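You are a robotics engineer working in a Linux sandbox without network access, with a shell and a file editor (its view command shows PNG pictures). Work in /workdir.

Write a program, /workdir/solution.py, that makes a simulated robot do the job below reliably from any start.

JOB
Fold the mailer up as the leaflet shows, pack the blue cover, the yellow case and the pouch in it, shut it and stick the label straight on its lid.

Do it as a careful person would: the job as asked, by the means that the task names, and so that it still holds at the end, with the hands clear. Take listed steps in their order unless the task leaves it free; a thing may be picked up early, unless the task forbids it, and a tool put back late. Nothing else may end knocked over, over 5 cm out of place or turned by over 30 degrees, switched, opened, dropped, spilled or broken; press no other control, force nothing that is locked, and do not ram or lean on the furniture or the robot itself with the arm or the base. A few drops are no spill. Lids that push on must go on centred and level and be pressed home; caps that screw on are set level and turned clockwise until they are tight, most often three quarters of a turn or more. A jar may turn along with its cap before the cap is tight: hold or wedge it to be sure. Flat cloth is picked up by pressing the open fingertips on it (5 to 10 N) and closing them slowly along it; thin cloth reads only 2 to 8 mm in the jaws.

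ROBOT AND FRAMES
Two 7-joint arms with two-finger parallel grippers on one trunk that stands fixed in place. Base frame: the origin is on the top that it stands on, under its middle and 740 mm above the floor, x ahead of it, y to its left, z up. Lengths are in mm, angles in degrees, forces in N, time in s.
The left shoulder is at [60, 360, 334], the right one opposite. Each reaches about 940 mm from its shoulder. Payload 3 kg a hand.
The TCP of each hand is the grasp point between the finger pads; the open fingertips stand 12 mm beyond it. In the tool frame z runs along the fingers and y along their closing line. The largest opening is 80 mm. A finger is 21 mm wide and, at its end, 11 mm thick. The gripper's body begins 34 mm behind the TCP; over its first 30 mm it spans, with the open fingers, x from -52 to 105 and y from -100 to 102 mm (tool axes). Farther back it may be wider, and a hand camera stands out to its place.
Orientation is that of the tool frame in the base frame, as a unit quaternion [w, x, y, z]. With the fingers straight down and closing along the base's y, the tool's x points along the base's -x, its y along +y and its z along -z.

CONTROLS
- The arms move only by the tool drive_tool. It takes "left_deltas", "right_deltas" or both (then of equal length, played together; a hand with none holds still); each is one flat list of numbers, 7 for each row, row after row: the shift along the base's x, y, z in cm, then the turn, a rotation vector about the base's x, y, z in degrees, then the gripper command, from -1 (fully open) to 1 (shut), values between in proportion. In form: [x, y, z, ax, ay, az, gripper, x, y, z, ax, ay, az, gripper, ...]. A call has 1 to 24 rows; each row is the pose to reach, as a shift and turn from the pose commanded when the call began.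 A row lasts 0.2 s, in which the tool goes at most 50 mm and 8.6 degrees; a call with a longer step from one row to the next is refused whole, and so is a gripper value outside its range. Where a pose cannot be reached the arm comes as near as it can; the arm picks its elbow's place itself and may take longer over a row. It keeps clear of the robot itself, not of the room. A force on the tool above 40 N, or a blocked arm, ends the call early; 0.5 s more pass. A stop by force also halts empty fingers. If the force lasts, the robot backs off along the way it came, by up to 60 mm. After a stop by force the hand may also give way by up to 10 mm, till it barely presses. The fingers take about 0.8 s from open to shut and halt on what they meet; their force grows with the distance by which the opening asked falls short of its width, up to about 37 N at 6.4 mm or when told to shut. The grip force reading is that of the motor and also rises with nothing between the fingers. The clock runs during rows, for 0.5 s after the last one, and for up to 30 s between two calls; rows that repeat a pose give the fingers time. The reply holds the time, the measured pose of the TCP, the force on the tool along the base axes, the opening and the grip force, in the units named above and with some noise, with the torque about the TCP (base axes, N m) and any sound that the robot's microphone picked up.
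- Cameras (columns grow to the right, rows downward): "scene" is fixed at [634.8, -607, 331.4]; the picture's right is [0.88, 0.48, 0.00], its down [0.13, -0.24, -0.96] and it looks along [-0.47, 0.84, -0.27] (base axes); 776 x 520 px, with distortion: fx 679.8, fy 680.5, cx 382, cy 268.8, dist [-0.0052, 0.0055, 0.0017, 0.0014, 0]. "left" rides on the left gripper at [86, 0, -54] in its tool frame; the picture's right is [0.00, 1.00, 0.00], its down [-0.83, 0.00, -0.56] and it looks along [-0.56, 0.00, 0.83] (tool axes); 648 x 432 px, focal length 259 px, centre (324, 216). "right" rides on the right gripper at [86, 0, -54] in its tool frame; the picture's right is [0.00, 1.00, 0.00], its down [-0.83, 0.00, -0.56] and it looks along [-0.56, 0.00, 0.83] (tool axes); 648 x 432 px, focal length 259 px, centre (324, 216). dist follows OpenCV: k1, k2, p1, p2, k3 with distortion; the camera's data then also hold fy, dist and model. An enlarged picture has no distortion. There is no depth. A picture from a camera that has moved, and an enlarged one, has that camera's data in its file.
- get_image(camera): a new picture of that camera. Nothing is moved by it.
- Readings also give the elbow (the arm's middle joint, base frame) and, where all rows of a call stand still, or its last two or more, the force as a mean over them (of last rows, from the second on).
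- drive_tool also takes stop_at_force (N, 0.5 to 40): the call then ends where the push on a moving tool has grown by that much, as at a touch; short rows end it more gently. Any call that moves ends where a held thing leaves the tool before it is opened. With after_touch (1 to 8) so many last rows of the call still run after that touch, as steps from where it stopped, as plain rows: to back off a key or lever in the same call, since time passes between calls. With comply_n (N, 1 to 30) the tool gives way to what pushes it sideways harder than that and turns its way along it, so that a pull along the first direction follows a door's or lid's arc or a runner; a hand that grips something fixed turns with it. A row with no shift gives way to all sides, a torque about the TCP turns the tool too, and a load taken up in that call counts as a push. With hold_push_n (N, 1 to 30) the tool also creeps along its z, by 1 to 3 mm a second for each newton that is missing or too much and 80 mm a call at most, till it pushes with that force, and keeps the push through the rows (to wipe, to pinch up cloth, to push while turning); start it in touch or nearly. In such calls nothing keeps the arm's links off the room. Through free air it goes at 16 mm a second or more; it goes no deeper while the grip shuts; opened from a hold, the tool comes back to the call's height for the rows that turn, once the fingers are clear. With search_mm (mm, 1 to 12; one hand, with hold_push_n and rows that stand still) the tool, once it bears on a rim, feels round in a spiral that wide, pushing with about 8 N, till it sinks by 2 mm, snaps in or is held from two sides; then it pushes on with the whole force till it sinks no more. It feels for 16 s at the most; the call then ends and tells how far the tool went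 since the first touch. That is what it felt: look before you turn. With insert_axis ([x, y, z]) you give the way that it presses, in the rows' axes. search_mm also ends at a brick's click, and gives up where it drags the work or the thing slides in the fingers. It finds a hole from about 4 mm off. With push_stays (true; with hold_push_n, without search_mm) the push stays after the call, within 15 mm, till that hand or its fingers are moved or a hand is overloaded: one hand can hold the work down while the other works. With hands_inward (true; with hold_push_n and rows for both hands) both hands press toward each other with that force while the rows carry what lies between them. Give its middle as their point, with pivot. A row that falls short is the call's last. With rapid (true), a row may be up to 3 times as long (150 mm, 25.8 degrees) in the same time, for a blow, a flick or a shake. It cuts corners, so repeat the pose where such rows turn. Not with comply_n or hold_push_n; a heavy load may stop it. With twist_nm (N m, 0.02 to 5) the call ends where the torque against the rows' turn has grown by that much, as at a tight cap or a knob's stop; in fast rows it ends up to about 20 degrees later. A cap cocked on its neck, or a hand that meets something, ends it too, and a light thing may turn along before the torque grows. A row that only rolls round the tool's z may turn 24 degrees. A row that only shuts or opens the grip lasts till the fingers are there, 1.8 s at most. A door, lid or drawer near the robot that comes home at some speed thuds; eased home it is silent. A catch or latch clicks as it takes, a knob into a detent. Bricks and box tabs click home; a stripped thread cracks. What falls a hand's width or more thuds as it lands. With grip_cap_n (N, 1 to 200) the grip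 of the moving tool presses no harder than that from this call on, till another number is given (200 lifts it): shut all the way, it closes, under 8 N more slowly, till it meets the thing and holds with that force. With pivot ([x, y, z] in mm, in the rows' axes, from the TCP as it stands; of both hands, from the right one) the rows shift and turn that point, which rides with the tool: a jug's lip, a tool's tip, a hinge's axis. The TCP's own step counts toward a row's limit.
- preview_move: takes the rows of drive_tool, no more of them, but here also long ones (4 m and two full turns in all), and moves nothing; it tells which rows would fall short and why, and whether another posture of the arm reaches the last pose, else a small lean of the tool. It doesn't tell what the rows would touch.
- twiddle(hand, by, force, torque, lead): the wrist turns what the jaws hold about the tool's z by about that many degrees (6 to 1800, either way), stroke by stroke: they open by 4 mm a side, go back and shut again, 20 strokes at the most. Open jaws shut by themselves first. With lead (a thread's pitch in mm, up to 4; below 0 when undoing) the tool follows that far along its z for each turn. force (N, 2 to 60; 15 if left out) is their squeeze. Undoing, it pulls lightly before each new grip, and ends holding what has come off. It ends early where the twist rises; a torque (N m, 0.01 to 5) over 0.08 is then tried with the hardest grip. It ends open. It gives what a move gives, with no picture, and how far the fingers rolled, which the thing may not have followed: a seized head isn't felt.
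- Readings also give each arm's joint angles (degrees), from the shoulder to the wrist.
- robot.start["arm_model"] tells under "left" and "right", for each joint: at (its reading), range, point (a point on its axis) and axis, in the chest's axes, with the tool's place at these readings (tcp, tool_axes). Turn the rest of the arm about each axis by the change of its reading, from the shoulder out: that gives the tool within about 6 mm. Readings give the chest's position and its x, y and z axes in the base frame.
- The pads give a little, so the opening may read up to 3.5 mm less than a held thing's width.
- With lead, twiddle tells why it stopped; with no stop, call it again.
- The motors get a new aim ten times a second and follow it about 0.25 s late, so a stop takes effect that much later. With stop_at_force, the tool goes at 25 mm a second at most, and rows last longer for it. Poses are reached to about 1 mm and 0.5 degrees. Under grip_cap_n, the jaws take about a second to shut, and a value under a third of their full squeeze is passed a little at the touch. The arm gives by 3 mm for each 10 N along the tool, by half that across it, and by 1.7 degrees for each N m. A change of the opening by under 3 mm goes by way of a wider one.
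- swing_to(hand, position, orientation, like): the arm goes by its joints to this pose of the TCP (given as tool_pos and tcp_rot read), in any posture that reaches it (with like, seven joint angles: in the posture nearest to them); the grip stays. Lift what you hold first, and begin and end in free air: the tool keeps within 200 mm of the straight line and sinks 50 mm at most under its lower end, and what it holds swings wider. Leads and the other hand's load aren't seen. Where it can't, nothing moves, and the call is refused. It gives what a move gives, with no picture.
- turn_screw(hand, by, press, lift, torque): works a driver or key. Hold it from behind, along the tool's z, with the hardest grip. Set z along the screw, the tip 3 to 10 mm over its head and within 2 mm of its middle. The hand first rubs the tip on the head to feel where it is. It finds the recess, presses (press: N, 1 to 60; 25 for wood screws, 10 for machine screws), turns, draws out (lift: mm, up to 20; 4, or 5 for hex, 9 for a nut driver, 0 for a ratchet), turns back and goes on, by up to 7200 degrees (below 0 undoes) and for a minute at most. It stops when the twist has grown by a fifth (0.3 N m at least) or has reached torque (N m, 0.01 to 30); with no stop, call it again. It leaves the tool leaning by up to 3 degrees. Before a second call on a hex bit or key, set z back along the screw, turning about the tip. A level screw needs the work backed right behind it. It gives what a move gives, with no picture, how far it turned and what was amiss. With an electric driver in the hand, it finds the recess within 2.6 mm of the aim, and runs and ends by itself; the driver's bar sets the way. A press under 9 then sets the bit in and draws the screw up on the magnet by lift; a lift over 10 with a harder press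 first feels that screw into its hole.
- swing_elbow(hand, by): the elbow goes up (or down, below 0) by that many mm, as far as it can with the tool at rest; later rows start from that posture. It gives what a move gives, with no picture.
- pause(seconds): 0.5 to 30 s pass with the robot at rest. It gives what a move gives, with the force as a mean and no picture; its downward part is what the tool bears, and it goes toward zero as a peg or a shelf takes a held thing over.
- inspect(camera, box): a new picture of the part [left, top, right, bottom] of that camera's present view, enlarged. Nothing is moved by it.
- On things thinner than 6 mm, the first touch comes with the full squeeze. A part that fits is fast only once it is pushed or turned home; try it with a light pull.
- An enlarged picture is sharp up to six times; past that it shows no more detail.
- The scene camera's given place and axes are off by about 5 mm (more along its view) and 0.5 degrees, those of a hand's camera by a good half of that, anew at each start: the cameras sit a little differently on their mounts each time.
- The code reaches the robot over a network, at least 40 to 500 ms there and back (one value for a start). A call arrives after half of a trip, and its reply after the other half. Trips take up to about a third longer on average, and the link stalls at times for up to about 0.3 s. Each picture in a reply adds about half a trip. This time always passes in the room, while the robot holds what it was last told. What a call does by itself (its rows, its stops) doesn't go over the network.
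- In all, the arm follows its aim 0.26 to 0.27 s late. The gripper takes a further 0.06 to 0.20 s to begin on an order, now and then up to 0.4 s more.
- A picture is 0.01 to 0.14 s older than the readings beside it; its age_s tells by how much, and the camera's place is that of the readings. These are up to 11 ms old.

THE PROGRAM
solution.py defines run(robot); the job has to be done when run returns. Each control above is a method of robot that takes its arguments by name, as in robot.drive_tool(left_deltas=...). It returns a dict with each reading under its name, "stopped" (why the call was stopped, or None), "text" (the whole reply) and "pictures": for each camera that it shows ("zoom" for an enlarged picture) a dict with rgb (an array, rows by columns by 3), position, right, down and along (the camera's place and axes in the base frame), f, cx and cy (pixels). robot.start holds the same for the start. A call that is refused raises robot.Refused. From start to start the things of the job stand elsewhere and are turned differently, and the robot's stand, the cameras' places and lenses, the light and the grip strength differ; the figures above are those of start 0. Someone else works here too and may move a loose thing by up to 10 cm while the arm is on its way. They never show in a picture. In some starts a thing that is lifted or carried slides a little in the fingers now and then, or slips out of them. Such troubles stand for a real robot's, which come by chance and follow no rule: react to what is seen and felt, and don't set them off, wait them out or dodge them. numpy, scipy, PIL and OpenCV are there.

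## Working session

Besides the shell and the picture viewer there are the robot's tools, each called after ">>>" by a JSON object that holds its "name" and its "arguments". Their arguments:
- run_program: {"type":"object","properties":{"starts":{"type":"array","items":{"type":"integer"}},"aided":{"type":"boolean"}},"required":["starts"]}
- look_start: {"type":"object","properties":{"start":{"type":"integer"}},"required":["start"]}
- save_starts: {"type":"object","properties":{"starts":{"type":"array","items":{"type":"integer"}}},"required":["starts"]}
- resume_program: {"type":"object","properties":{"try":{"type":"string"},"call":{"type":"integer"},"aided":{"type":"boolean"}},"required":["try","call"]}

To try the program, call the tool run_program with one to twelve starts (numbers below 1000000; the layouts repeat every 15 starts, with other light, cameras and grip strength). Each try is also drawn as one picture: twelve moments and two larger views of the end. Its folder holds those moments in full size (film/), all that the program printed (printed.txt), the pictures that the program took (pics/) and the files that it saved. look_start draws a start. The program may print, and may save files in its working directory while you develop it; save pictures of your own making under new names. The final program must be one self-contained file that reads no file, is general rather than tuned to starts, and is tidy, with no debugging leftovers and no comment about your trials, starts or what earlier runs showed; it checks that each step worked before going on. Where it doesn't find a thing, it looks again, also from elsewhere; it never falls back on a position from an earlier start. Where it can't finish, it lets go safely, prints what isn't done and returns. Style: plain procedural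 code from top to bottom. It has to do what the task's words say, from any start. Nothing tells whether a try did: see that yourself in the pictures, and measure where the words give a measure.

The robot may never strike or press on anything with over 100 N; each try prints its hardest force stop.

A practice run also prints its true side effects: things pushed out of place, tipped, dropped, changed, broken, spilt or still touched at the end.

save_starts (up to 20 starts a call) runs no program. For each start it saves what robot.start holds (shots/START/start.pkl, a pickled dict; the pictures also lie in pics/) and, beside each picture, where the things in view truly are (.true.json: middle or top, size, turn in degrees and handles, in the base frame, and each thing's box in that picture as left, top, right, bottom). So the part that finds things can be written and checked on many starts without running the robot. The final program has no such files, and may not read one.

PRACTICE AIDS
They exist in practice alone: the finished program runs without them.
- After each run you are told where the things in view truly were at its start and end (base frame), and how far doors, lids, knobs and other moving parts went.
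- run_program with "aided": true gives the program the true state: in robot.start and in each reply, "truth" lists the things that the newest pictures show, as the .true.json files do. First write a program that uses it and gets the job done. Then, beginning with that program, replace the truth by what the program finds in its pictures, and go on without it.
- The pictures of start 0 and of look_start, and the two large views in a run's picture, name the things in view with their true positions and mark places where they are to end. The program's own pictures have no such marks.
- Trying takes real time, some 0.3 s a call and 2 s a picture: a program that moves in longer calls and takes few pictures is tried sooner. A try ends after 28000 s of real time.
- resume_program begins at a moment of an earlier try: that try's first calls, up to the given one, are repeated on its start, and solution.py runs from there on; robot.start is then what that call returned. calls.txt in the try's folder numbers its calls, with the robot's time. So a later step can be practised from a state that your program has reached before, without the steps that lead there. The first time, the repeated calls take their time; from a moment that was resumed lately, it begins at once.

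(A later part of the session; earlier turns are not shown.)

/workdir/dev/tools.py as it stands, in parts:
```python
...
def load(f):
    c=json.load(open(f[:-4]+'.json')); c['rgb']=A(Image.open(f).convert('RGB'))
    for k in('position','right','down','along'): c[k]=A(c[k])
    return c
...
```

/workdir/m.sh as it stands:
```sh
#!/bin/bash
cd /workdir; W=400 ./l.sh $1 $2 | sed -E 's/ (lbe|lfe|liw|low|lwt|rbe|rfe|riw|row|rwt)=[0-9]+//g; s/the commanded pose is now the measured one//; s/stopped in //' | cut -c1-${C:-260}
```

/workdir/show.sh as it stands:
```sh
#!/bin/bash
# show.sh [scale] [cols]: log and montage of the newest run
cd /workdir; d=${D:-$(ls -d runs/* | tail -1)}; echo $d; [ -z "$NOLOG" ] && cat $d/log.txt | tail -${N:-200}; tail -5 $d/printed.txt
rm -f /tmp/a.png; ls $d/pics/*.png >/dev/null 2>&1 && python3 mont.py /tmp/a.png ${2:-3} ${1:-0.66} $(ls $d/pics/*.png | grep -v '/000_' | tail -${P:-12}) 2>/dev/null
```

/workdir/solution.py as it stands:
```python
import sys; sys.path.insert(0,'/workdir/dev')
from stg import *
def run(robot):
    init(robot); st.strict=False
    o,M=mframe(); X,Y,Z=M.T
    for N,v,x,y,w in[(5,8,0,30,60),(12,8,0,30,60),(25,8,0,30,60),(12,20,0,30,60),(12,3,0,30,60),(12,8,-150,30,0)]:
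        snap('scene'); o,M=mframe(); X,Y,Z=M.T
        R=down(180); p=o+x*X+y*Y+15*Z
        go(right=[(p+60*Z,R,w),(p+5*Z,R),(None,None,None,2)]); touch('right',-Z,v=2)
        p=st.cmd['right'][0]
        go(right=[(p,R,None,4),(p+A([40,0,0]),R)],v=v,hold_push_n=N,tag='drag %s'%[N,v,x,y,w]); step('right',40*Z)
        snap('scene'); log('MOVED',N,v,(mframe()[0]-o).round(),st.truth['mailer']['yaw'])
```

```bash
cd /workdir; cat dev/kin.py dev/tools.py; cat /tmp/lay.py; python3 /tmp/lay.py
```

```text
import numpy as np, pickle
from scipy.spatial.transform import Rotation as Rot
A=np.array
MODEL=pickle.load(open('/workdir/shots/0/start.pkl','rb'))['arm_model']
CH=A([0,0,334.])
def rod(a,t):
    K=A([[0,-a[2],a[1]],[a[2],0,-a[0]],[-a[1],a[0],0]]); return np.eye(3)+np.sin(t)*K+(1-np.cos(t))*K@K
def fk(h,q):
    m=MODEL[h]; R=np.eye(3); t=np.zeros(3); P=[];W=[]
    for i in range(7):
        p=A(m['point'][i]); a=A(m['axis'][i]); a=a/np.linalg.norm(a)
        P.append(R@p+t+CH); W.append(R@a)
        Q=rod(a,np.radians(q[i]-m['at'][i])); t=t+R@(p-Q@p); R=R@Q
    return R@A(m['tcp'])+t+CH,R@A(m['tool_axes']).T,A(P),A(W)
def ik(h,p,R,q0,it=80,center=0.05):
    rg=A(MODEL[h]['range']); q=A(q0,float); mid=rg.mean(1); half=(rg[:,1]-rg[:,0])/2
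    for k in range(it):
        t,Q,P,W=fk(h,q)
        e=np.r_[(p-t)/300,Rot.from_matrix(R@Q.T).as_rotvec()]
        J=np.vstack([np.cross(W,t-P).T/300,W.T])
        Ji=J.T@np.linalg.inv(J@J.T+1e-4*np.eye(6))
        u=(q-mid)/half
        d=Ji@e-(np.eye(7)-Ji@J)@(center*u**3*(k<it-10)*3)
        d*=min(1,0.3/max(1e-9,abs(d).max()))
        q=np.clip(q+np.degrees(d),rg[:,0],rg[:,1])
        if center==0 and np.linalg.norm(e)<1e-4: break
    t,Q,P,W=fk(h,q)
    err=np.linalg.norm(p-t)+np.degrees(Rot.from_matrix(R@Q.T).magnitude())*3
    return q,err,np.minimum(q-rg[:,0],rg[:,1]-q).min()
def solutions(h,p,R,n=12,seed=0):
    rg=A(MODEL[h]['range']); r=np.random.default_rng(seed); out=[]
    for k in range(n):
        q0=A([r.uniform(-60,100),r.uniform(-30,60),r.uniform(-40,40),r.uniform(80,160),r.uniform(-120,120),r.uniform(0,150),r.uniform(-190,100)])
        q,e,m=ik(h,A(p,float),R,q0)
        if e<1 and not any(abs(q-o[0]).max()<25 for o in out): out.append((np.round(q),round(m)))
    return sorted(out,key=lambda o:-o[1])
def follow(h,q,poses,verbose=False):
    """IK continuation; returns joints, worst error, least margin"""
    q=A(q,float); we=0; wm=999; out=[]
    for p,R in poses:
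        q,e,m=ik(h,A(p,float),R,q,it=25,center=0.02); we=max(we,e); wm=min(wm,m); out.append((q,e,m))
    return q,we,wm,out
class Fake:
    """kinematic stand-in for the robot: reports reach trouble only"""
    class Refused(Exception): pass
    def __init__(s,ql=None,qr=None,truth=None):
        s.q={'left':A(ql if ql is not None else [-34.8,-31,4.3,160.4,2.8,50.5,-33.]),'right':A(qr if qr is not None else [39.5,26.2,4.2,93.5,-2.1,60.4,44.4])}
        s.c={h:fk(h,s.q[h])[:2] for h in s.q}; s.w={'left':80,'right':80}; s.truth=truth or []; s.start=s.reply()
    def reply(s,**x):
        r={'time':0,'text':'','stopped':None,'truth':s.truth,**x}
        for h in s.q:
            p,R=s.c[h]; qq=Rot.from_matrix(R).as_quat()
            r.update({h+'_tool_pos':p.tolist(),h+'_tcp_rot':[qq[3],*qq[:3]],h+'_wrist_force':[0,0,0],h+'_moment':[0,0,0],h+'_width':s.w[h],h+'_gripper_force':0,h+'_joint angles':s.q[h].round().tolist()})
        return r
    def drive_tool(s,**k):
        x={}
        for h in s.q:
            d=k.get(h+'_deltas')
            if not d: continue
            d=A(d).reshape(-1,7); p0,R0=s.c[h]
            P=[(p0+10*r[:3],Rot.from_rotvec(np.radians(r[3:6])).as_matrix()@R0) for r in d]
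            s.q[h],e,m,_=follow(h,s.q[h],P); s.c[h]=P[-1]; s.w[h]=40*(1-d[-1,6])
            x['IK'+h[0]]='%s err%.0f margin%.0f q%s'%('BAD' if e>2 or m<3 else '',e,m,s.q[h].round().astype(int).tolist())
        return s.reply(**x)
    def swing_to(s,hand,position,orientation,like=None):
        o=orientation; R=Rot.from_quat([*o[1:],o[0]]).as_matrix()
        s.q[hand],e,m=ik(hand,A(position),R,like if like else s.q[hand]); s.c[hand]=(A(position),R)
        return s.reply(IK='%s err%.0f margin%.0f'%('BAD' if e>2 else '',e,m))
    def pause(s,**k): return s.reply()
    def get_image(s,camera): return s.reply(pictures={camera:None})
    def inspect(s,**k): return s.reply(pictures={'zoom':None})
def families(h,poses,n=14):
    """start postures that can follow the whole list of poses"""
    dense=[]
    for (p,R),(p1,R1) in zip(poses,poses[1:]):
        rv=Rot.from_matrix(R1@R.T).as_rotvec(); k=int(max(np.linalg.norm(p1-p)/40,np.degrees(np.linalg.norm(rv))/10))+1
        dense+=[(p+(p1-p)*i/k,Rot.from_rotvec(rv*i/k).as_matrix()@R) for i in range(1,k+1)]
    for q,m in solutions(h,poses[0][0],poses[0][1],n):
        q1,e,m1,_=follow(h,q,dense)
        if e<2: print('   ',q.astype(int).tolist(),'->',q1.round().astype(int).tolist(),'margin %.0f'%min(m,m1))
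def wrist(h,q):
    t,R,P,W=fk(h,q)
    a=np.linalg.lstsq(np.c_[W[4],-W[5]],P[5]-P[4],rcond=None)[0]; return P[4]+a[0]*W[4],W[5],P[3],t,R
def lowest(h,q):
    """rough lowest points of the wrist links"""
    c,a6,el,t,R=wrist(h,q); f=t-210*R[:,2]
    return np.round(c),round(min(c[2]-60,(c-90*a6)[2]-50,f[2]-55))
import numpy as np, json, cv2
from PIL import Image
A=np.array
def load(f):
    c=json.load(open(f[:-4]+'.json')); c['rgb']=A(Image.open(f).convert('RGB'))
    for k in('position','right','down','along'): c[k]=A(c[k])
    return c
def proj(c,P):
    d=A(P,float)-c['position']; z=d@c['along']
    return np.stack([c['cx']+c['f']*(d@c['right'])/z,c['cy']+c.get('fy',c['f'])*(d@c['down'])/z],-1)
def rect(c,o,yaw,xr,yr,s,z=3):
    X,Y=np.meshgrid(np.arange(xr[0],xr[1],1/s),np.arange(yr[1],yr[0],-1/s))
    a=np.radians(yaw)
    P=np.stack([o[0]+X*np.cos(a)-Y*np.sin(a),o[1]+X*np.sin(a)+Y*np.cos(a),X*0+z],-1)
    uv=proj(c,P).astype(np.float32)
    return cv2.remap(c['rgb'],uv[...,0]-.5,uv[...,1]-.5,cv2.INTER_CUBIC)
def grid(im,xr,yr,s,step=20):
    im=im.copy(); ov=im.copy()
    for x in range(int(np.ceil(xr[0]/step))*step,xr[1],step):
        u=int((x-xr[0])*s); cv2.line(ov,(u,0),(u,im.shape[0]),(0,0,255),1); cv2.putText(im,str(x),(u+1,10),0,.35,(255,255,0),1)
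    for y in range(int(np.ceil(yr[0]/step))*step,yr[1],step):
        v=int((yr[1]-y)*s); cv2.line(ov,(0,v),(im.shape[1],v),(0,0,255),1); cv2.putText(im,str(y),(1,v-1),0,.35,(255,255,0),1)
    return cv2.addWeighted(im,.8,ov,.2,0)
import json,glob,pickle
for s in range(15):
    T={}
    for f in glob.glob('shots/%d/pics/*.true.json'%s):
        d=json.load(open(f))
        for t in (d if isinstance(d,list) else d.get('things',d)): T[t['name']]=t
    print(s,' '.join('%s(%d,%d,%d)'%(n[:4] if n!='label feeder' else 'feed',*T[n]['centre'][:2],T[n]['yaw']) if n in T else n+'?' for n in['mailer','blue cover','yellow case','pouch','label feeder','label']))
0 mail(231,250,97) blue(275,-148,-94) yell(198,-143,-94) pouc(126,-138,-94) feed(137,615,103) labe(174,623,103)
1 mail(221,233,92) blue(115,-141,93) yell(191,-138,93) pouc(264,-134,93) feed(198,627,101) labe(236,634,101)
2 mail(275,225,102) blue(180,-182,89) yell(257,-183,89) pouc(330,-184,89) feed(254,612,123) labe(286,633,123)
3 mail(197,250,84) blue(135,-125,89) yell(212,-126,89) pouc(285,-126,89) feed(153,611,117) labe(187,628,117)
4 mail(219,200,59) blue(314,-185,-93) yell(237,-181,-93) pouc(164,-178,-93) feed(211,549,105) labe(248,559,105)
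5 mail(220,238,102) blue(107,-162,90) yell(184,-163,90) pouc(257,-163,90) feed(198,605,60) labe(231,586,60)
6 mail(218,275,71) blue(127,-148,87) yell(204,-151,87) pouc(277,-155,87) feed(205,595,66) labe(240,579,66)
7 mail(210,211,92) blue(175,-166,78) yell(250,-182,78) pouc(322,-197,78) feed(210,546,97) labe(248,551,97)
8 mail(242,245,103) blue(115,-142,95) yell(192,-134,95) pouc(264,-128,95) label feeder? labe(148,624,63)
9 mail(244,242,92) blue(112,-153,89) yell(189,-154,89) pouc(262,-155,89) feed(203,575,90) labe(241,575,90)
10 mail(229,233,96) blue(265,-143,-88) yell(188,-146,-88) pouc(115,-149,-88) feed(125,619,98) labe(162,624,98)
11 mail(254,264,91) blue(135,-120,88) yell(212,-122,88) pouc(285,-124,88) feed(196,594,101) labe(233,601,101)
12 mail(209,259,81) blue(170,-76,-1) yell(168,-153,-1) pouc(167,-226,-1) feed(187,631,68) labe(222,616,68)
13 mail(256,202,99) blue(108,-155,82) yell(184,-166,82) pouc(256,-176,82) feed(208,637,67) labe(243,623,67)
14 mail(244,265,83) blue(178,-57,-1) yell(176,-134,-1) pouc(175,-207,-1) feed(147,627,68) labe(182,613,68)
```

View /workdir/start0/pics/000_scene.png

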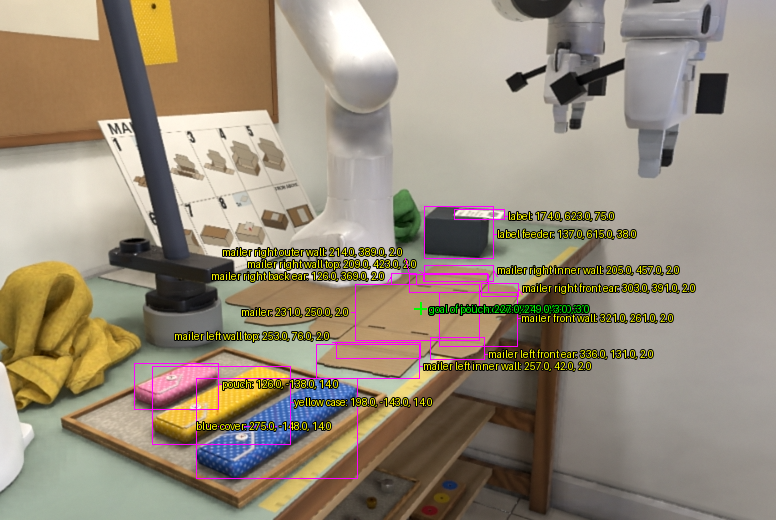

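```bash
cd /workdir; cat runs/058_start11/calls.txt | cut -c1-150 | head -120; python3 -c "
import json,glob
for f in glob.glob('shots/11/pics/*.true.json'):
    print(f); print(open(f).read()[:2500]); break
"
```

```text
1 3.0 s drive_tool
2 6.3 s swing_to
3 7.9 s drive_tool
4 9.0 s drive_tool
5 10.6 s drive_tool
6 16.0 s drive_tool
7 16.9 s drive_tool
8 19.9 s drive_tool
9 25.0 s swing_to
10 26.3 s drive_tool
11 28.0 s drive_tool
12 29.8 s drive_tool
13 33.3 s drive_tool
14 34.9 s drive_tool
15 37.6 s drive_tool
16 42.0 s drive_tool
17 45.0 s drive_tool
18 47.9 s drive_tool
19 56.5 s pause
20 60.8 s drive_tool
21 63.9 s drive_tool
22 69.4 s swing_to
23 71.1 s drive_tool
24 72.7 s drive_tool
25 74.2 s drive_tool
26 78.4 s drive_tool
27 82.8 s drive_tool
28 85.0 s drive_tool
29 86.9 s drive_tool
30 89.7 s drive_tool
31 91.7 s drive_tool
32 93.2 s drive_tool
33 96.0 s drive_tool
34 97.2 s drive_tool
35 100.5 s drive_tool
36 102.1 s drive_tool
37 105.8 s drive_tool
38 107.6 s drive_tool
39 114.1 s pause
40 117.3 s drive_tool
41 118.9 s drive_tool
42 120.4 s drive_tool
43 124.2 s drive_tool
44 126.5 s drive_tool
45 133.0 s pause
46 136.0 s drive_tool
47 138.1 s drive_tool
48 142.9 s swing_to
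49 145.1 s drive_tool
50 146.2 s drive_tool
51 150.0 s drive_tool
52 152.3 s drive_tool
53 154.1 s drive_tool
54 156.8 s drive_tool
55 159.0 s drive_tool
56 161.8 s drive_tool
57 163.5 s drive_tool
58 165.5 s drive_tool
59 166.6 s drive_tool
60 167.8 s drive_tool
61 169.0 s drive_tool
62 170.1 s drive_tool
63 171.3 s drive_tool
64 173.6 s drive_tool
65 174.9 s drive_tool
66 176.2 s drive_tool
67 178.6 s drive_tool
68 180.4 s drive_tool
69 181.5 s drive_tool
70 183.3 s drive_tool
71 184.5 s drive_tool
72 185.7 s drive_tool
73 186.8 s drive_tool
74 188.0 s drive_tool
75 189.2 s drive_tool
76 190.3 s drive_tool
77 192.9 s pause
78 193.7 s drive_tool
79 196.7 s drive_tool
80 197.9 s drive_tool
81 197.5 s inspect
82 201.5 s drive_tool
83 202.8 s drive_tool
84 205.8 s drive_tool
85 207.1 s drive_tool
86 208.9 s drive_tool
87 210.4 s drive_tool
88 214.1 s drive_tool
89 218.4 s swing_to
90 219.4 s drive_tool
91 221.2 s drive_tool
92 224.9 s drive_tool
93 226.7 s drive_tool
94 233.3 s pause
95 236.6 s drive_tool
96 239.0 s drive_tool
97 240.2 s drive_tool
98 241.0 s drive_tool
99 242.8 s drive_tool
100 246.5 s drive_tool
101 248.8 s drive_tool
102 255.3 s pause
103 258.7 s drive_tool
104 261.9 s swing_to
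105 263.9 s drive_tool
106 265.1 s drive_tool
107 270.2 s drive_tool
108 271.7 s drive_tool
109 274.6 s drive_tool
110 276.4 s drive_tool
111 278.4 s drive_tool
112 281.0 s drive_tool
113 283.2 s drive_tool
114 286.2 s drive_tool
115 289.1 s drive_tool
116 292.1 s drive_tool
117 294.5 s drive_tool
118 295.9 s drive_tool
119 296.8 s drive_tool
120 299.8 s swing_to
shots/11/pics/000_scene.true.json
{"time_s": 0.0, "things": [{"name": "mailer", "centre": [254.0, 264.0, 2.0], "size": [216.0, 118.0, 3.0], "yaw": 91.0, "tilt": 0, "foot_top_z": [0.0, 3.0], "box": [363, 306, 518, 384]}, {"name": "blue cover", "centre": [135.0, -120.0, 14.0], "size": [182.0, 50.0, 16.0], "yaw": 88.0, "tilt": 0, "foot_top_z": [6.0, 22.0], "box": [79, 368, 237, 450]}, {"name": "mailer inside", "top": [250.0, 263.0, 3.0], "size": [172.0, 91.0], "yaw": 91.0}, {"name": "yellow case", "centre": [212.0, -122.0, 14.0], "size": [150.0, 50.0, 16.0], "yaw": 88.0, "tilt": 0, "foot_top_z": [6.0, 22.0], "box": [123, 395, 263, 475]}, {"name": "pouch", "centre": [285.0, -124.0, 14.0], "size": [84.0, 42.0, 16.0], "yaw": 88.0, "tilt": 0, "foot_top_z": [6.0, 22.0], "box": [189, 434, 275, 492]}, {"name": "label", "centre": [233.0, 601.0, 75.0], "size": [70.0, 90.0, 0.0], "yaw": 101.0, "tilt": 0, "foot_top_z": [74.0, 76.0], "box": [524, 225, 587, 246]}, {"name": "mailer right front ear", "centre": [341.0, 397.0, 2.0], "handles": [[336.0, 417.0, 2.0]], "moves": "turns", "axis": [1.0, 0.02, 0.0], "pivot": [343.0, 370.0, 2.0], "now": -0.0, "shut_open": [90.0, 0.0], "box": [519, 317, 562, 341]}, {"name": "mailer right inner wall", "centre": [250.0, 473.0, 2.0], "handles": [[250.0, 496.0, 2.0]], "moves": "turns", "axis": [1.0, 0.02, 0.0], "pivot": [251.0, 442.0, 2.0], "now": 0.0, "shut_open": [90.0, 0.0], "box": [482, 283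, 558, 314]}, {"name": "mailer right wall top", "centre": [251.0, 438.0, 2.0], "moves": "turns", "axis": [1.0, 0.02, 0.0], "pivot": [251.0, 435.0, 2.0], "now": 0.0, "shut_open": [90.0, 0.0], "box": [480, 293, 541, 314]}, {"name": "mailer right outer wall", "centre": [251.0, 403.0, 2.0], "moves": "turns", "axis": [1.0, 0.02, 0.0], "pivot": [252.0, 372.0, 2.0], "now": -0.0, "shut_open": [90.0, 0.0], "box": [456, 294, 541, 328]}, {"name": "mailer front wall", "centre": [345.0, 265.0, 2.0], "moves": "turns", "axis": [0.02, -1.0, 0.0], "pivot": [313.0, 265.0, 2.0], "now": -0.0, "shut_open": [90.0, 0.0], "box": [430, 328, 554, 400]}, {"name": "label feeder", "centre": [196.0, 594.0, 38.0], "size": [120.0, 118.0, 75.0], "yaw": 101.0, "tilt": 0, "foot_top_z": [0.0, 75.0], "box": [489, 219, 576, 286]}, {"name": "mailer left front ear", "centre": [346.0, 134.0, 2.0], "handles": [[343.0, 113.0, 2.0]], "moves": "turns", "axis": [-1.0, -0.02, 0.0], "pivot": [348.0, 161.0, 2.0], "now": -0.0, "shut_open": [90.0, 0.0], "box": [406, 382, 468, 413]}, {"name": "mailer right back ear", "centre": [162.0
```

```bash
cd /workdir; cat l.sh; for t in 042 043; do echo == $t; paste - - < <(grep -v '^\[-\?[0-9]*,\|^ *REACH' runs/${t}_start11/log.txt) | sed -E 's/ +/ /g; s/the commanded pose is now the measured one//' | cut -c1-250 | head -30; done
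```

```text
#!/bin/bash
cd /workdir; ./show.sh ${1:-1} ${2:-2} | sed -E 's/ [a-z]+=-?0\b//g' | python3 -c "
import sys,re
s=sys.stdin.read(); s=re.sub(r' *\n {5,}',' ',s)
print('\n'.join(l[:${W:-270}] for l in s.split('\n')))"
== 042
[1 t202] let go | L [403.0, 449.9, 249.1] F[-0.1, 0.0, 0.4] w29.3 | R [377.1, 150.9, 81.0] F[0.1, -0.9, -0.5] w30.5 	 M[335, 248, 2] y111 t0 bw=84 fw=83 lbe=90 lfe=90 liw=98 llw=1 low=90 lwt=81 l=-13 rfe=0 tft=0
[2 t203] | L [403.0, 450.0, 249.0] F[-0.5, -0.1, 0.4] w29.3 | R [376.2, 151.9, 143.5] F[-0.2, -0.4, 0.0] w30.5 	 M[335, 248, 2] y111 t0 bw=84 fw=83 lbe=90 lfe=90 liw=98 llw=1 low=90 lwt=81 l=-13 rfe=0 tft=0
[3 t206] | L [403.0, 450.0, 249.1] F[0.0, -1.3, -0.3] w29.3 | R [438.1, 174.3, 133.5] F[-0.3, 0.3, 1.4] w30.5 	 M[335, 248, 2] y111 t0 bw=84 fw=83 lbe=90 lfe=90 liw=98 llw=1 low=90 lwt=81 l=-13 rfe=0 tft=0
[4 t207] | L [402.9, 450.2, 249.1] F[0.4, -0.2, 0.2] w29.3 | R [428.0, 186.8, 89.5] F[0.2, 0.2, -0.5] w30.5 	 M[335, 248, 2] y111 t0 bw=84 fw=83 lbe=90 lfe=90 liw=98 llw=1 low=90 lwt=81 l=-13 rfe=0 tft=0
[5 t209] | L [403.0, 450.0, 249.1] F[0.0, -0.2, 0.0] w29.3 | R [421.2, 195.8, 50.6] F[0.2, 0.2, -0.2] w30.5 	 M[335, 248, 2] y111 t0 bw=84 fw=83 lbe=90 lfe=90 liw=98 llw=1 low=90 lwt=81 l=-13 rfe=0 row=0
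[6 t210] F grip | L [403.0, 450.0, 249.1] F[-0.1, 0.0, -0.1] w29.3 | R [421.3, 195.8, 50.8] F[-0.0, 0.1, 0.5] w2.6 	 M[334, 247, 2] y111 t0 bw=84 fw=84 lbe=90 lfe=90 liw=98 llw=1 low=90 lwt=81 l=-13 rfe=0 row=0
[7 t214] slide | L [403.0, 450.0, 249.1] F[-0.3, 0.0, 0.0] w29.3 | R [310.8, 37.8, 52.9] F[-0.3, 0.5, 0.6] w2.6 	 M[305, 139, 3] y55 t1 bw=84 fw=84 lbe=90 lfe=90 liw=98 llw=1 low=90 lwt=81 l=-13 rfe=0
[8 t218] swing q=[13.0, 33.5, -17.9, 114.3, 53.0, 96.1, 21.0] | L [511.9, 237.6, 129.9] F[0.1, 0.5, -0.7] w29.3 	 M[305, 139, 3] y55 t1 bw=84 fw=84 lbe=90 lfe=90 liw=98 llw=1 low=90 lwt=81 rfe=0 riw=-0
[9 t219] ear | L [507.6, 229.3, 88.9] F[-0.9, 0.4, 0.1] w39.5 | R [310.8, 37.9, 52.9] F[0.8, 0.4, 0.5] w2.6 	 M[305, 139, 3] y55 t1 bw=84 fw=84 lbe=90 lfe=90 liw=98 low=90 lwt=81 rfe=0 riw=-0 row=0 rwt=-0
[10 t221] | L [489.5, 204.9, 43.5] F[-0.3, -0.2, -0.4] w39.5 | R [310.2, 37.6, 52.9] F[0.5, 0.9, 0.7] w2.6 	 M[304, 139, 3] y55 t1 bw=84 fw=84 lbe=90 lfe=90 liw=98 low=90 lwt=81 rfe=0 riw=-0 row=0 rwt=-0
[11 t225] sweep | L [407.0, 191.4, 45.7] F[0.6, 0.5, -0.2] w39.5 | R [310.0, 37.3, 52.9] F[-1.0, -0.9, 0.0] w2.6 	 M[303, 139, 3] y55 t1 fw=84 lbe=90 lfe=90 liw=98 low=90 lwt=81 rbe=-1 rfe=124 riw=-0 row=0 rwt=-0
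[12 t227] squeeze | L [407.4, 191.4, 45.7] F[1.5, 0.2, 0.1] w14.1 | R [309.7, 37.7, 52.9] F[-1.5, 0.4, 0.9] w2.6 	 M[302, 139, 3] y56 t1 fw=84 lbe=90 lfe=90 liw=98 low=90 lwt=81 rbe=-1 rfe=147 riw=-0 row=0 rwt=-0
[13 t233] pause | L [407.4, 191.4, 45.7] F[1.9, -0.4, -0.2] w14.1 | R [309.8, 37.6, 53.0] F[-2.1, 0.8, 0.9] w2.6 	 M[302, 139, 3] y56 t1 fw=84 lbe=90 lfe=90 liw=98 low=90 lwt=81 rbe=-1 rfe=147 riw=-0 row=0 rwt=-0
[14 t236] out | L [458.0, 263.3, 91.8] F[0.9, 0.5, -0.6] w40.1 | R [310.2, 37.4, 52.9] F[-0.2, 0.5, -0.1] w2.6 	 M[304, 139, 3] y55 t1 fw=84 lbe=90 lfe=90 liw=98 low=90 lwt=81 rbe=-1 rfe=87 riw=-0 row=0 rwt=-0
[15 t238] ear | L [316.4, 363.6, 85.4] F[-0.3, -0.6, 0.7] w40.1 | R [310.2, 37.4, 52.9] F[0.9, -1.2, 0.3] w2.6 	 M[304, 139, 3] y55 t1 bw=84 fw=84 lbe=90 lfe=90 liw=98 low=90 lwt=81 rbe=-1 riw=-0 row=0 rwt=-0
[16 t240] | L [300.8, 337.5, 41.5] F[0.2, -0.0, -0.4] w40.1 | R [310.2, 37.4, 52.9] F[-0.2, 0.1, 0.9] w2.6 	 M[304, 139, 3] y55 t1 bw=84 fw=84 lbe=90 lfe=90 liw=98 low=90 lwt=81 rbe=-1 riw=-0 row=0 rwt=-0
[17 t244] sweep | L [317.6, 256.5, 46.3] F[2.2, 2.3, -1.6] w40.1 | R [309.9, 36.8, 53.1] F[-2.6, -2.6, 0.7] w2.6 	 M[302, 138, 4] y56 t1 bw=84 fw=84 lbe=90 lfe=90 liw=98 low=90 lwt=81 rbe=115 rfe=87 row=0 rwt=-0
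[18 t245] squeeze | L [316.5, 258.2, 46.6] F[1.2, 5.4, -0.8] w12.6 | R [311.2, 35.6, 53.7] F[-1.2, -4.9, 0.6] w2.6 STOP:stopped in row 2 (left hand): the held thing left the tool;  	 M[305, 137, 5] y55 t2 bw=85 fw=84 lbe=90 lfe=90 liw=99 low=90 lwt=8
[19] snap scene 	 M[305, 138, 5] y55 t2 fw=84 lfe=90 liw=99 low=90 lwt=81 rbe=143 rfe=87 rlw=-0 row=0 rwt=-0
== 043
[1 t240] | L [317.0, 363.0, 85.2] F[-1.0, -0.1, 0.2] w40.1 | R [311.3, 38.0, 50.4] F[1.1, 1.1, 1.1] w2.6 	 M[305, 140, 2] y55 t0 bw=84 fw=84 lbe=90 lfe=90 liw=98 low=90 lwt=81 rbe=-1 riw=-0 row=0 rwt=-0
[2 t241] ear | L [319.3, 363.9, 86.1] F[0.5, 0.0, 0.0] w40.1 | R [311.2, 37.9, 50.4] F[0.6, 0.6, 1.2] w2.6 	 M[305, 140, 2] y55 t0 bw=84 fw=84 lbe=90 lfe=90 liw=98 low=90 lwt=81 rbe=-1 riw=-0 row=0 rwt=-0
[3 t243] | L [301.7, 338.8, 39.7] F[-0.2, 0.0, -0.4] w40.1 | R [311.1, 37.8, 50.2] F[0.5, -0.2, 7.4] w2.6 	 M[304, 140, 2] y55 t0 bw=84 fw=84 lbe=90 lfe=90 liw=98 low=90 lwt=81 rbe=-1 riw=-0 row=0 rwt=-0
[4 t246] sweep | L [317.7, 257.9, 45.5] F[2.3, 4.0, -0.3] w40.1 | R [310.2, 37.6, 50.5] F[-1.7, -1.8, 7.2] w2.6 	 M[302, 139, 2] y56 t0 bw=84 fw=84 lbe=90 lfe=90 liw=98 low=90 lwt=81 rbe=116 rfe=87 row=0 rwt=-0
[5 t249] squeeze | L [317.5, 258.3, 45.6] F[0.8, 5.2, -0.9] w13.4 | R [310.8, 36.1, 50.5] F[-0.8, -4.3, 8.2] w2.6 	 M[304, 138, 3] y55 t1 bw=84 fw=85 lbe=90 lfe=90 liw=98 low=90 lwt=81 rbe=142 rfe=87 row=0 rwt=-0
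[6 t255] pause | L [317.6, 257.7, 45.7] F[0.7, 4.4, -1.1] w16.7 | R [310.6, 36.5, 50.4] F[-1.4, -5.1, 8.2] w2.6 	 M[303, 138, 3] y55 t1 bw=84 fw=86 lbe=90 lfe=90 liw=98 low=90 lwt=81 rbe=137 rfe=87 row=0 rwt=-0
[7 t258] out | L [367.1, 328.2, 91.4] F[0.0, 0.1, -1.0] w40.4 | R [311.1, 37.8, 49.8] F[-0.6, -3.3, 14.7] w2.6 	 M[304, 139, 2] y55 t0 fw=84 lbe=90 lfe=90 liw=99 low=90 lwt=80 rbe=84 rfe=87 riw=-0 row=0 rwt=-0
[8 t261] swing q=[22.5, 19.8, -30.0, 131.6, 37.9, 61.6, -70.5] | L [500.8, 357.7, 105.8] F[0.3, -0.3, -0.2] w40.4 	 M[305, 139, 2] y55 t0 bw=84 fw=84 lbe=90 lfe=90 liw=99 llw=1 low=90 lwt=80 riw=-0 rwt=-0
[9 t263] | L [500.0, 357.2, -24.2] F[-0.4, -0.3, 0.8] w41.9 | R [310.8, 37.7, 49.5] F[0.0, 1.1, 6.1] w2.6 	 M[304, 139, 2] y55 t0 bw=84 fw=84 lbe=90 lfe=90 liw=99 low=90 lwt=80 riw=-0 row=0 rwt=-0
[10 t264] | L [489.4, 341.5, -22.7] F[5.1, 10.0, -0.3] w40.7 | R [309.7, 35.7, 49.6] F[-4.4, -7.1, 5.8] w2.6 	 M[303, 137, 2] y55 t0 bw=84 fw=84 lbe=90 lfe=90 liw=99 low=90 lwt=80 riw=-0 row=1 rwt=0
[11 t269] w85 | L [404.6, 222.2, 96.4] F[-0.3, -0.4, 1.8] w42.2 | R [311.4, 38.1, 49.5] F[-0.8, -0.9, 1.4] w2.6 	 M[305, 139, 2] y55 t0 fw=84 lbe=90 lfe=90 liw=99 low=90 lwt=80 rbe=87 rfe=87 riw=39 row=75 rwt=22
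[12 t270] w85 | L [399.5, 212.3, 92.8] F[-1.3, 0.6, 2.0] w42.2 | R [311.6, 38.0, 49.5] F[-1.0, -0.3, 4.6] w2.6 	 M[305, 139, 2] y55 t0 fw=84 lbe=90 lfe=90 liw=99 low=90 lwt=80 rbe=88 rfe=88 riw=40 row=81 rwt=22
[13 t273] down | L [385.7, 192.3, 40.6] F[0.5, 0.3, 0.9] w42.6 | R [311.5, 37.9, 49.5] F[-2.3, -2.0, 9.8] w2.6 	 M[305, 139, 2] y55 t0 fw=84 lbe=90 lfe=90 liw=99 low=90 lwt=80 rbe=89 rfe=89 riw=119 row=89 rwt=22
[14 t275] close | L [389.6, 200.2, 40.6] F[-1.8, -2.5, -0.3] w25.7 | R [311.9, 38.6, 49.6] F[0.6, 1.2, 7.2] w2.6 	 M[305, 140, 2] y55 t0 fw=84 lbe=90 lfe=90 liw=99 low=90 lwt=80 rbe=90 rfe=90 riw=133 row=90 rwt=22
[15 t277] slide | L [348.0, 224.6, 41.1] F[-2.4, -2.8, 1.7] w25.8 | R [277.4, 58.2, 49.4] F[2.2, 1.2, 5.5] w2.6 	 M[267, 159, 2] y57 t0 fw=84 lbe=90 lfe=90 liw=99 low=90 lwt=80 rbe=90 rfe=90 riw=133 row=90 rwt=24
[16 t280] press15 | L [347.8, 224.5, 35.8] F[-2.5, -1.0, 12.9] w25.3 | R [276.6, 58.1, 49.4] F[2.8, 1.6, 4.9] w2.6 	 M[266, 159, 2] y57 t0 fw=84 lbe=90 lfe=90 liw=99 low=90 lwt=80 rbe=90 rfe=90 riw=130 row=90 rwt=30
[17 t283] close9 | L [350.5, 229.2, 34.7] F[-1.1, -1.2, 3.9] w9.4 | R [276.3, 57.9, 49.3] F[0.4, -0.1, 3.3] w2.6 STOP:stopped in row 8 (left hand): the held thing left the tool;  	 M[266, 159, 2] y57 t0 fw=85 lbe=90 lfe=90 liw=99 low=90 lwt=80 rbe=90
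[18 t286] press28 | L [350.9, 229.3, 30.5] F[-1.4, 0.5, 25.7] w9.5 | R [276.3, 57.9, 49.3] F[0.7, -0.2, 0.0] w2.6 heard:click, click 	 M[266, 159, 2] y57 t0 fw=85 lbe=90 lfe=90 liw=99 low=90 lwt=80 rbe=90 rfe=90 riw=100 row=90 rwt=80
[19] snap scene 	 M[266, 159, 2] y57 t0 bw=84 fw=85 lbe=90 lfe=90 liw=99 low=90 lwt=80 rbe=90 rfe=90 riw=100 row=90
```

```bash
cd /workdir; for t in 045; do echo == $t; paste - - < <(grep -v '^\[-\?[0-9]*,\|^ *REACH' runs/${t}_start11/log.txt) | sed -E 's/ +/ /g; s/the commanded pose is now the measured one//; s/ (lbe|lfe|liw|low|lwt|llw)=[0-9]+//g' | cut -c1-270 | head -24; done; python3 - <<'E'
import json
d=json.load(open('/workdir/shots/11/pics/000_scene.true.json'))
for t in d['things']:
    if 'now' in t: print(t['name'],t['shut_open'],t['pivot'],t['axis'])
E
```

```text
== 045
[1 t262] swing q=[20.3, 21.7, -28.9, 129.8, 39.0, 64.7, -71.9] | L [500.5, 359.1, 101.3] F[1.6, 0.0, -0.7] w40.4 	 M[305, 139, 2] y55 t0 bw=84 fw=84 riw=-0 rwt=-0
[2 t264] | L [501.9, 361.6, -27.7] F[0.2, -0.2, -0.2] w50.5 | R [310.9, 37.8, 49.6] F[-0.3, -2.9, 13.3] w2.6 	 M[304, 139, 2] y55 t0 bw=84 fw=84 riw=-0 rwt=-0
[3 t265] | L [487.7, 338.6, -25.2] F[2.8, 3.9, 0.7] w50.0 | R [310.0, 36.5, 49.7] F[-2.1, -4.0, 1.5] w2.6 	 M[304, 138, 2] y55 t0 bw=84 fw=84 riw=-2 row=0 rwt=-2
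[4 t270] w85 | L [399.0, 214.1, 78.7] F[0.6, -0.4, 2.3] w50.6 | R [311.2, 37.8, 49.4] F[-2.1, -3.3, 9.3] w2.6 	 M[305, 139, 2] y55 t0 fw=84 rbe=87 rfe=87 riw=12 row=76 rwt=58
[5 t272] over | L [388.5, 198.4, 71.6] F[0.8, -0.6, 1.2] w50.6 | R [311.3, 37.9, 49.4] F[-0.5, -0.7, 1.7] w2.6 	 M[305, 139, 2] y55 t0 fw=84 rbe=90 rfe=90 riw=10 row=90 rwt=67
[6 t274] down | L [384.3, 192.4, 40.9] F[-0.7, -0.7, 1.7] w41.8 | R [311.5, 38.1, 49.4] F[0.2, 0.6, 0.4] w2.6 	 M[305, 139, 2] y55 t0 fw=84 rbe=90 rfe=90 riw=48 row=90 rwt=90
[7 t276] close | L [387.9, 198.8, 40.5] F[-0.8, -0.8, 1.4] w28.2 | R [310.7, 37.0, 49.4] F[0.0, 0.2, 0.0] w2.6 STOP:stopped in row 6 (left hand): the held thing left the tool;  	 M[304, 138, 2] y55 t0 fw=84 rbe=90 rfe=90 riw=65 row=90 rwt=90
[8 t278] slide | L [345.8, 223.3, 41.5] F[0.1, -2.2, 0.6] w27.8 | R [276.8, 57.8, 50.2] F[1.0, 1.5, -1.0] w2.6 	 M[265, 159, 2] y58 t0 fw=84 rbe=89 rfe=89 riw=66 row=89 rwt=90
[9 t281] press15 | L [345.4, 224.0, 31.3] F[-1.0, -0.3, 11.1] w25.2 | R [276.7, 57.8, 49.7] F[0.3, 0.1, -1.1] w2.6 	 M[265, 159, 2] y58 t0 fw=84 rbe=89 rfe=90 riw=71 row=89 rwt=91
[10 t283] close9 | L [349.5, 230.6, 33.1] F[-1.2, -0.8, 2.0] w23.9 | R [277.1, 58.6, 49.7] F[0.2, 0.0, -1.0] w2.6 STOP:stopped in row 8 (left hand): the held thing left the tool;  heard:click, click 	 M[265, 160, 2] y58 t0 fw=84 rbe=90 rfe=90 riw=99 row=90 rwt=80
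[11 t286] press28 | L [349.9, 230.4, 30.7] F[-1.9, 0.4, 26.4] w9.0 | R [277.1, 58.6, 49.9] F[0.3, -0.3, -0.3] w2.6 	 M[265, 159, 2] y58 t0 fw=84 rbe=90 rfe=90 riw=92 row=90 rwt=88
[12 t289] press28 | L [350.0, 230.4, 30.7] F[-2.6, 0.3, 28.1] w9.9 | R [277.2, 58.6, 49.8] F[0.3, 0.3, -0.5] w2.6 	 M[265, 159, 2] y58 t0 fw=84 rbe=90 rfe=90 riw=91 row=90 rwt=89
[13 t292] press28 | L [350.1, 230.4, 30.7] F[-2.1, 0.1, 27.7] w9.9 | R [277.2, 58.6, 49.7] F[0.4, 0.1, -0.8] w2.6 	 M[265, 159, 2] y58 t0 fw=84 rbe=90 rfe=90 riw=91 row=90 rwt=89
[14 t295] up | L [416.7, 229.5, 110.0] F[1.4, 0.0, 0.8] w30.0 | R [277.1, 58.7, 50.0] F[0.0, 0.9, -0.3] w2.6 	 M[265, 159, 2] y58 t0 fw=84 rfe=90 riw=90 row=90 rwt=89
[15 t296] slide | L [416.6, 229.3, 109.8] F[0.1, -0.5, -0.3] w30.0 | R [303.7, 38.5, 50.2] F[-0.3, 0.1, -0.2] w2.6 	 M[310, 140, 2] y48 t0 fw=84 rbe=90 rfe=90 riw=90 row=90 rwt=89
[16 t297] | L [416.6, 229.3, 109.7] F[-0.1, 0.1, 0.2] w39.7 | R [303.9, 38.3, 50.1] F[0.2, -0.0, -0.3] w2.6 	 M[310, 140, 2] y48 t0 fw=84 rbe=90 rfe=90 riw=90 row=90 rwt=89
[17 t300] swing q=[3.6, 35.2, -26.8, 125.6, 33.4, 112.7, -20.0] | L [355.2, 381.7, 134.9] F[0.0, 0.6, -0.3] w39.7 	 M[310, 140, 2] y48 t0 bw=84 fw=84 rlw=-0
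[18 t302] wing | L [314.0, 336.6, 94.1] F[-0.0, 0.0, -0.4] w39.7 | R [303.8, 38.3, 50.1] F[-0.3, 0.1, -0.1] w2.6 	 M[310, 140, 2] y48 t0 fw=84 rbe=90 rlw=-0 row=90 rwt=89
[19 t304] sweep1 | L [345.4, 304.4, 109.8] F[-1.3, 2.7, -0.6] w39.5 | R [304.1, 38.0, 50.3] F[1.0, -1.8, -0.1] w2.6 	 M[311, 140, 3] y47 t0 fw=84 rbe=90 rlw=33 row=90 rwt=89
[20 t306] sweep2 | L [314.8, 258.1, 113.1] F[1.2, 1.6, -0.5] w39.8 | R [303.6, 38.4, 50.4] F[-0.9, -2.9, 0.1] w2.6 	 M[308, 140, 2] y49 t0 fw=84 l=-12 rbe=90 rlw=122 rwt=89
[21 t308] squeeze | L [313.7, 259.3, 112.9] F[0.8, 2.6, 0.0] w12.6 | R [304.2, 37.9, 49.9] F[-0.6, -2.7, -0.4] w2.6 	 M[309, 139, 2] y48 t0 fw=84 l=-13 rbe=90 rlw=150 rwt=89
[22 t315] pause | L [313.8, 259.3, 112.9] F[1.0, 2.8, 0.0] w12.6 | R [304.2, 37.9, 49.9] F[-0.8, -2.9, -0.4] w2.6 	 M[309, 139, 2] y48 t0 fw=84 l=-13 rbe=90 rlw=150 rwt=89
[23 t318] out | L [377.0, 327.2, 143.8] F[0.4, 0.0, -0.3] w40.7 | R [304.0, 38.5, 50.2] F[0.7, -0.2, -1.2] w2.6 	 M[310, 140, 2] y48 t0 bw=84 fw=84 rbe=90 rlw=89 rwt=89
[24] snap scene 	 M[310, 140, 2] y48 t0 bw=84 fw=84 rbe=90 rlw=89 rwt=89
mailer right front ear [90.0, 0.0] [343.0, 370.0, 2.0] [1.0, 0.02, 0.0]
mailer right inner wall [90.0, 0.0] [251.0, 442.0, 2.0] [1.0, 0.02, 0.0]
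mailer right wall top [90.0, 0.0] [251.0, 435.0, 2.0] [1.0, 0.02, 0.0]
mailer right outer wall [90.0, 0.0] [252.0, 372.0, 2.0] [1.0, 0.02, 0.0]
mailer front wall [90.0, 0.0] [313.0, 265.0, 2.0] [0.02, -1.0, 0.0]
mailer left front ear [90.0, 0.0] [348.0, 161.0, 2.0] [-1.0, -0.02, 0.0]
mailer right back ear [90.0, 0.0] [161.0, 366.0, 2.0] [1.0, 0.02, 0.0]
```

```bash
cd /workdir; for t in 046 048; do echo "=== $t"; tail -n +4 runs/${t}_*/solution.py | cut -c1-260; done; for t in 046 050; do echo == $t; paste - - < <(grep -v '^\[-\?[0-9]*,\|^ *REACH' runs/${t}_start11/log.txt) | sed -E 's/ +/ /g; s/the commanded pose is now the measured one//; s/ (lbe|lfe|liw|low|lwt|rbe|rfe|riw|row|rwt)=[0-9]+//g' | cut -c1-220 | head -18; done; for t in 046 047 049 050; do echo $t $(wc -l < runs/${t}_start11/calls.txt) $(head -3 runs/${t}_start11/printed.txt); done
```

```text
=== 046
    init(robot); st.scene=scene_of(11); st.grip['right']=0; st.grip['left']=40
    o,M=mframe()
    let_go('right',[450,-150,250])
    p,R=fgrip(o,M,1,150,85,115); swing('left',p,R,like=[0,10,0,140,0,60,-120])
    take_front('left',o,M,1)
    o,M=slide('left',o,M,[(325,200,80),(330,245,108)])
    wing('right',o,M,-1,[27,31,9,136,100,60,10]); snap('scene')
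    go1('right',[(st.cmd['right'][0]+100*Z,None)]); swing('right',A([480,-400,250]),down(200),like=[0,20,0,120,0,60,0])
    o,M=slide('left',o,M,[(290,140,90)])
    let_go('left',[400,200,250])
    snap('scene')
    o,M=mframe()
    for n,z in(('blue cover',3),('yellow case',19),('pouch',35)): pack(n,o,M,z)
    snap('scene')
=== 048
    init(robot); st.scene=scene_of(11); st.grip['right']=40; st.grip['left']=47
    o,M=mframe()
    go(left=[(A([400,200,220]),None),(A([400,450,250]),None)])
    p,R=fgrip(o,M,-1,150,85,115); swing('right',p,R,like=[40,25,10,120,0,50,0])
    take_front('right',o,M,-1)
    o,M=slide('right',o,M,[(285,175,58)])
    let_go('right',[330,0,260]); go(right=[(None,frame(-Z,-M[:,0]),0)]); snap('scene')
    o,M=mframe(); tuck_a(o,M)
== 046
[1 t322] let go | L [376.6, 326.8, 143.3] F[-0.1, 0.0, 0.4] w39.5 | R [451.0, -147.3, 249.7] F[-0.5, -0.5, 0.3] w29.6 	 M[311, 141, 2] y48 t0 bw=84 fw=84 l=-15 rlw=90 tft=0
[2 t325] swing q=[9.9, 2.9, 11.2, 143.9, 19.9, 46.1, -125.5] | L [441.6, 178.4, 151.0] F[0.3, -0.3, -0.3] w39.5 	 M[311, 141, 2] y48 t0 bw=84 fw=84 l=-15 rlw=90 tft=0
[3 t326] | L [432.2, 173.3, 130.9] F[1.2, 0.3, 0.0] w29.8 | R [451.1, -147.3, 249.5] F[1.0, -0.4, 0.5] w29.6 	 M[311, 141, 2] y48 t0 bw=84 fw=84 l=-15 rlw=90 tft=0
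[4 t328] | L [421.1, 165.3, 87.2] F[0.2, 0.1, -0.2] w29.8 | R [451.2, -147.4, 249.5] F[-0.1, 0.0, 0.3] w29.6 	 M[311, 141, 2] y48 t0 bw=84 fw=84 l=-15 rlw=90
[5 t330] | L [411.7, 157.0, 49.2] F[-0.3, 0.2, -0.0] w29.8 | R [451.1, -147.4, 249.5] F[0.2, 0.1, -0.1] w29.6 	 M[309, 145, 2] y50 t0 bw=84 fw=84 l=-15 rlw=90
[6 t331] F grip | L [411.7, 157.0, 49.4] F[-0.7, -0.5, 0.8] w2.4 | R [451.1, -147.3, 249.6] F[0.2, 0.1, -0.2] w29.6 	 M[313, 143, 2] y48 t0 bw=84 fw=84 l=-20 rlw=91
[7 t335] slide | L [364.7, 341.2, 49.3] F[2.5, -2.2, 5.3] w2.4 | R [451.1, -147.3, 249.5] F[-0.2, -0.1, -0.2] w29.6 	 M[328, 249, 2] y108 t0 bw=84 fw=84 l=-20 rlw=91
[8 t336] | L [364.6, 341.3, 49.3] F[1.4, -0.8, 6.2] w2.4 | R [450.4, -148.0, 249.5] F[-0.8, -0.3, -0.5] w39.7 	 M[328, 249, 2] y108 t0 bw=84 fw=84 l=-20 rlw=91
[9 t339] swing q=[24.7, 19.5, 8.1, 153.4, 104.8, 81.9, -12.6] | R [273.0, 6.8, 134.5] F[-0.5, 0.3, 0.2] w39.7 	 M[328, 249, 2] y108 t0 bw=84 fw=84 llw=1 rlw=91
[10 t341] wing | L [364.4, 341.0, 49.2] F[-0.2, -0.8, 6.0] w2.4 | R [253.1, 62.3, 96.5] F[0.0, 0.3, -0.0] w39.7 	 M[328, 249, 2] y108 t0 bw=84 fw=84 llw=1
[11 t343] sweep1 | L [365.5, 341.8, 49.2] F[2.6, -1.1, 3.3] w2.4 | R [294.7, 79.9, 109.7] F[-2.9, -1.9, -1.7] w39.3 	 M[332, 248, 2] y110 t0 fw=84 llw=37
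[12 t345] sweep2 | L [364.3, 341.3, 49.1] F[-1.4, 1.0, 6.6] w2.4 | R [286.0, 134.9, 112.3] F[0.5, -1.1, 0.7] w39.7 	 M[327, 249, 2] y108 t0 fw=84 llw=112 l=-20
[13 t347] squeeze | L [365.7, 343.6, 49.5] F[3.5, 8.2, 4.7] w2.4 | R [284.3, 133.3, 111.6] F[-3.8, -8.0, 0.0] w13.4 	 M[330, 251, 3] y109 t1 fw=84 llw=141 l=-19
[14 t354] pause | L [365.7, 343.6, 49.5] F[3.6, 8.0, 4.6] w2.4 | R [284.3, 133.3, 111.7] F[-3.5, -8.0, 0.1] w13.4 	 M[330, 251, 3] y109 t1 fw=84 llw=141 l=-19
[15 t357] out | L [365.0, 341.3, 49.1] F[0.6, 0.0, 5.0] w2.4 | R [314.8, 46.8, 141.3] F[-0.2, -0.3, 0.4] w40.0 	 M[328, 249, 2] y108 t0 bw=84 fw=84 llw=83
[16] snap scene 	 M[328, 249, 2] y108 t0 bw=84 fw=84 llw=83
[17 t358] | L [364.9, 341.1, 49.1] F[0.2, -0.5, 6.0] w2.4 | R [316.0, 49.2, 241.5] F[-0.8, -0.1, 0.5] w40.0 	 M[328, 249, 2] y108 t0 bw=84 fw=84 llw=83 l=-20 rlw=90
[18 t361] swing q=[-5.0, -15.0, -0.5, 148.4, -0.1, 46.6, -25.3] | R [479.8, -400.2, 249.7] F[0.8, -0.4, 0.0] w40.0 	 M[328, 249, 2] y108 t0 bw=84 fw=84 l=-20 rlw=90
== 050
[1] snap scene 	 M[328, 249, 2] y108 t0 bw=84 fw=84 l=-20 rlw=91
[2 t336] | L [364.7, 341.1, 49.2] F[1.8, -0.9, 5.6] w2.5 | R [451.1, -147.3, 249.6] F[0.0, 0.0, -0.3] w39.7 	 M[328, 249, 2] y108 t0 bw=84 fw=84 l=-20 rlw=91
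[3 t339] swing q=[46.4, 21.0, -11.5, 153.8, 109.2, 88.5, -19.3] | R [267.4, 9.3, 127.1] F[0.3, -0.3, 0.0] w39.7 	 M[328, 249, 2] y108 t0 bw=84 fw=84 llw=1 rlw=91
[4 t341] wing | L [364.4, 340.9, 49.1] F[-0.4, -0.7, 5.3] w2.5 | R [249.6, 66.5, 90.1] F[1.5, -2.2, 9.9] w39.7 	 M[328, 248, 2] y108 t0 bw=84 fw=84 llw=1
[5 t343] sweep1 | L [365.2, 341.8, 49.4] F[2.3, 1.7, 5.6] w2.5 | R [288.1, 83.0, 107.5] F[-2.0, -1.0, -1.9] w39.2 	 M[331, 248, 3] y110 t1 fw=84 llw=32
[6 t345] sweep2 | L [364.3, 341.2, 49.1] F[0.4, 1.3, 5.7] w2.5 | R [279.1, 137.9, 111.2] F[0.8, -2.5, -1.0] w39.7 	 M[326, 249, 2] y108 t0 fw=84 llw=125 l=-20
[7 t347] squeeze | L [364.7, 341.8, 49.3] F[0.4, 2.4, 4.5] w2.5 | R [277.8, 138.0, 110.8] F[-0.4, -2.3, -0.2] w12.5 	 M[328, 249, 2] y108 t0 fw=84 llw=153 l=-20
[8 t353] pause | L [364.8, 341.8, 49.3] F[0.7, 2.8, 4.4] w2.5 | R [277.8, 138.0, 110.8] F[-0.9, -2.7, 0.2] w12.5 	 M[328, 249, 2] y108 t0 fw=84 llw=153 l=-20
[9 t357] out | L [364.6, 341.0, 49.1] F[-1.0, -0.9, 7.2] w2.5 | R [307.7, 49.3, 140.0] F[-0.3, -0.1, 0.7] w40.6 	 M[328, 249, 2] y108 t0 bw=84 fw=84 llw=90
[10] snap scene 	 M[328, 249, 2] y108 t0 bw=84 fw=84 llw=90
[11 t358] | L [364.7, 340.8, 49.1] F[-0.3, -0.4, 7.4] w2.5 | R [308.0, 51.4, 240.4] F[0.5, -0.3, 1.2] w40.6 	 M[328, 249, 2] y108 t0 bw=84 fw=84 llw=90 l=-20 rlw=90
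[12 t361] swing q=[-6.7, -15.0, 1.4, 148.3, 0.3, 46.6, -25.5] | R [479.9, -399.7, 249.6] F[0.3, 0.5, -0.2] w40.6 	 M[328, 249, 2] y108 t0 bw=84 fw=84 l=-20 rlw=89
[13 t365] slide | L [396.6, 177.3, 48.9] F[-0.4, 0.1, 2.4] w2.5 | R [479.8, -400.0, 249.2] F[0.3, 1.1, 0.1] w40.6 	 M[300, 152, 2] y55 t0 bw=84 fw=84 l=-20 rlw=89
[14 t368] let go | L [419.7, 151.7, 200.0] F[0.1, 0.1, 0.7] w29.8 | R [479.8, -400.0, 249.1] F[-0.1, -0.9, -0.4] w40.6 	 M[299, 154, 2] y56 t0 bw=84 fw=84 l=-16 rlw=89 tft=0
[15] snap scene 	 M[299, 154, 2] y56 t0 bw=84 fw=84 llw=90 l=-16 rlw=89 tft=0
[16 t372] | L [143.0, -64.8, 62.0] F[-0.0, 0.2, -0.2] w69.9 | R [480.0, -400.0, 249.3] F[0.2, 0.2, 0.1] w40.6 	 M[299, 154, 2] y56 t0 bw=84 fw=84 llw=90 l=-16 tft=0
[17 t373] | L [140.0, -65.6, 25.2] F[-0.1, -0.1, 0.0] w69.9 | R [479.9, -399.9, 249.3] F[-0.4, -0.1, -0.1] w40.6 	 M[299, 154, 2] y56 t0 bw=84 fw=84 llw=90 l=-16 tft=0
[18 t375] grip blue cover | L [140.0, -65.6, 25.2] F[0.2, 0.2, 0.1] w48.8 | R [479.9, -399.8, 249.3] F[0.3, 0.2, 0.0] w40.6 	 M[299, 154, 2] y56 t0 bw=84 fw=84 llw=90 l=-16 tft=0
046 157 stopped: in
047 180
049 209
050 172
```

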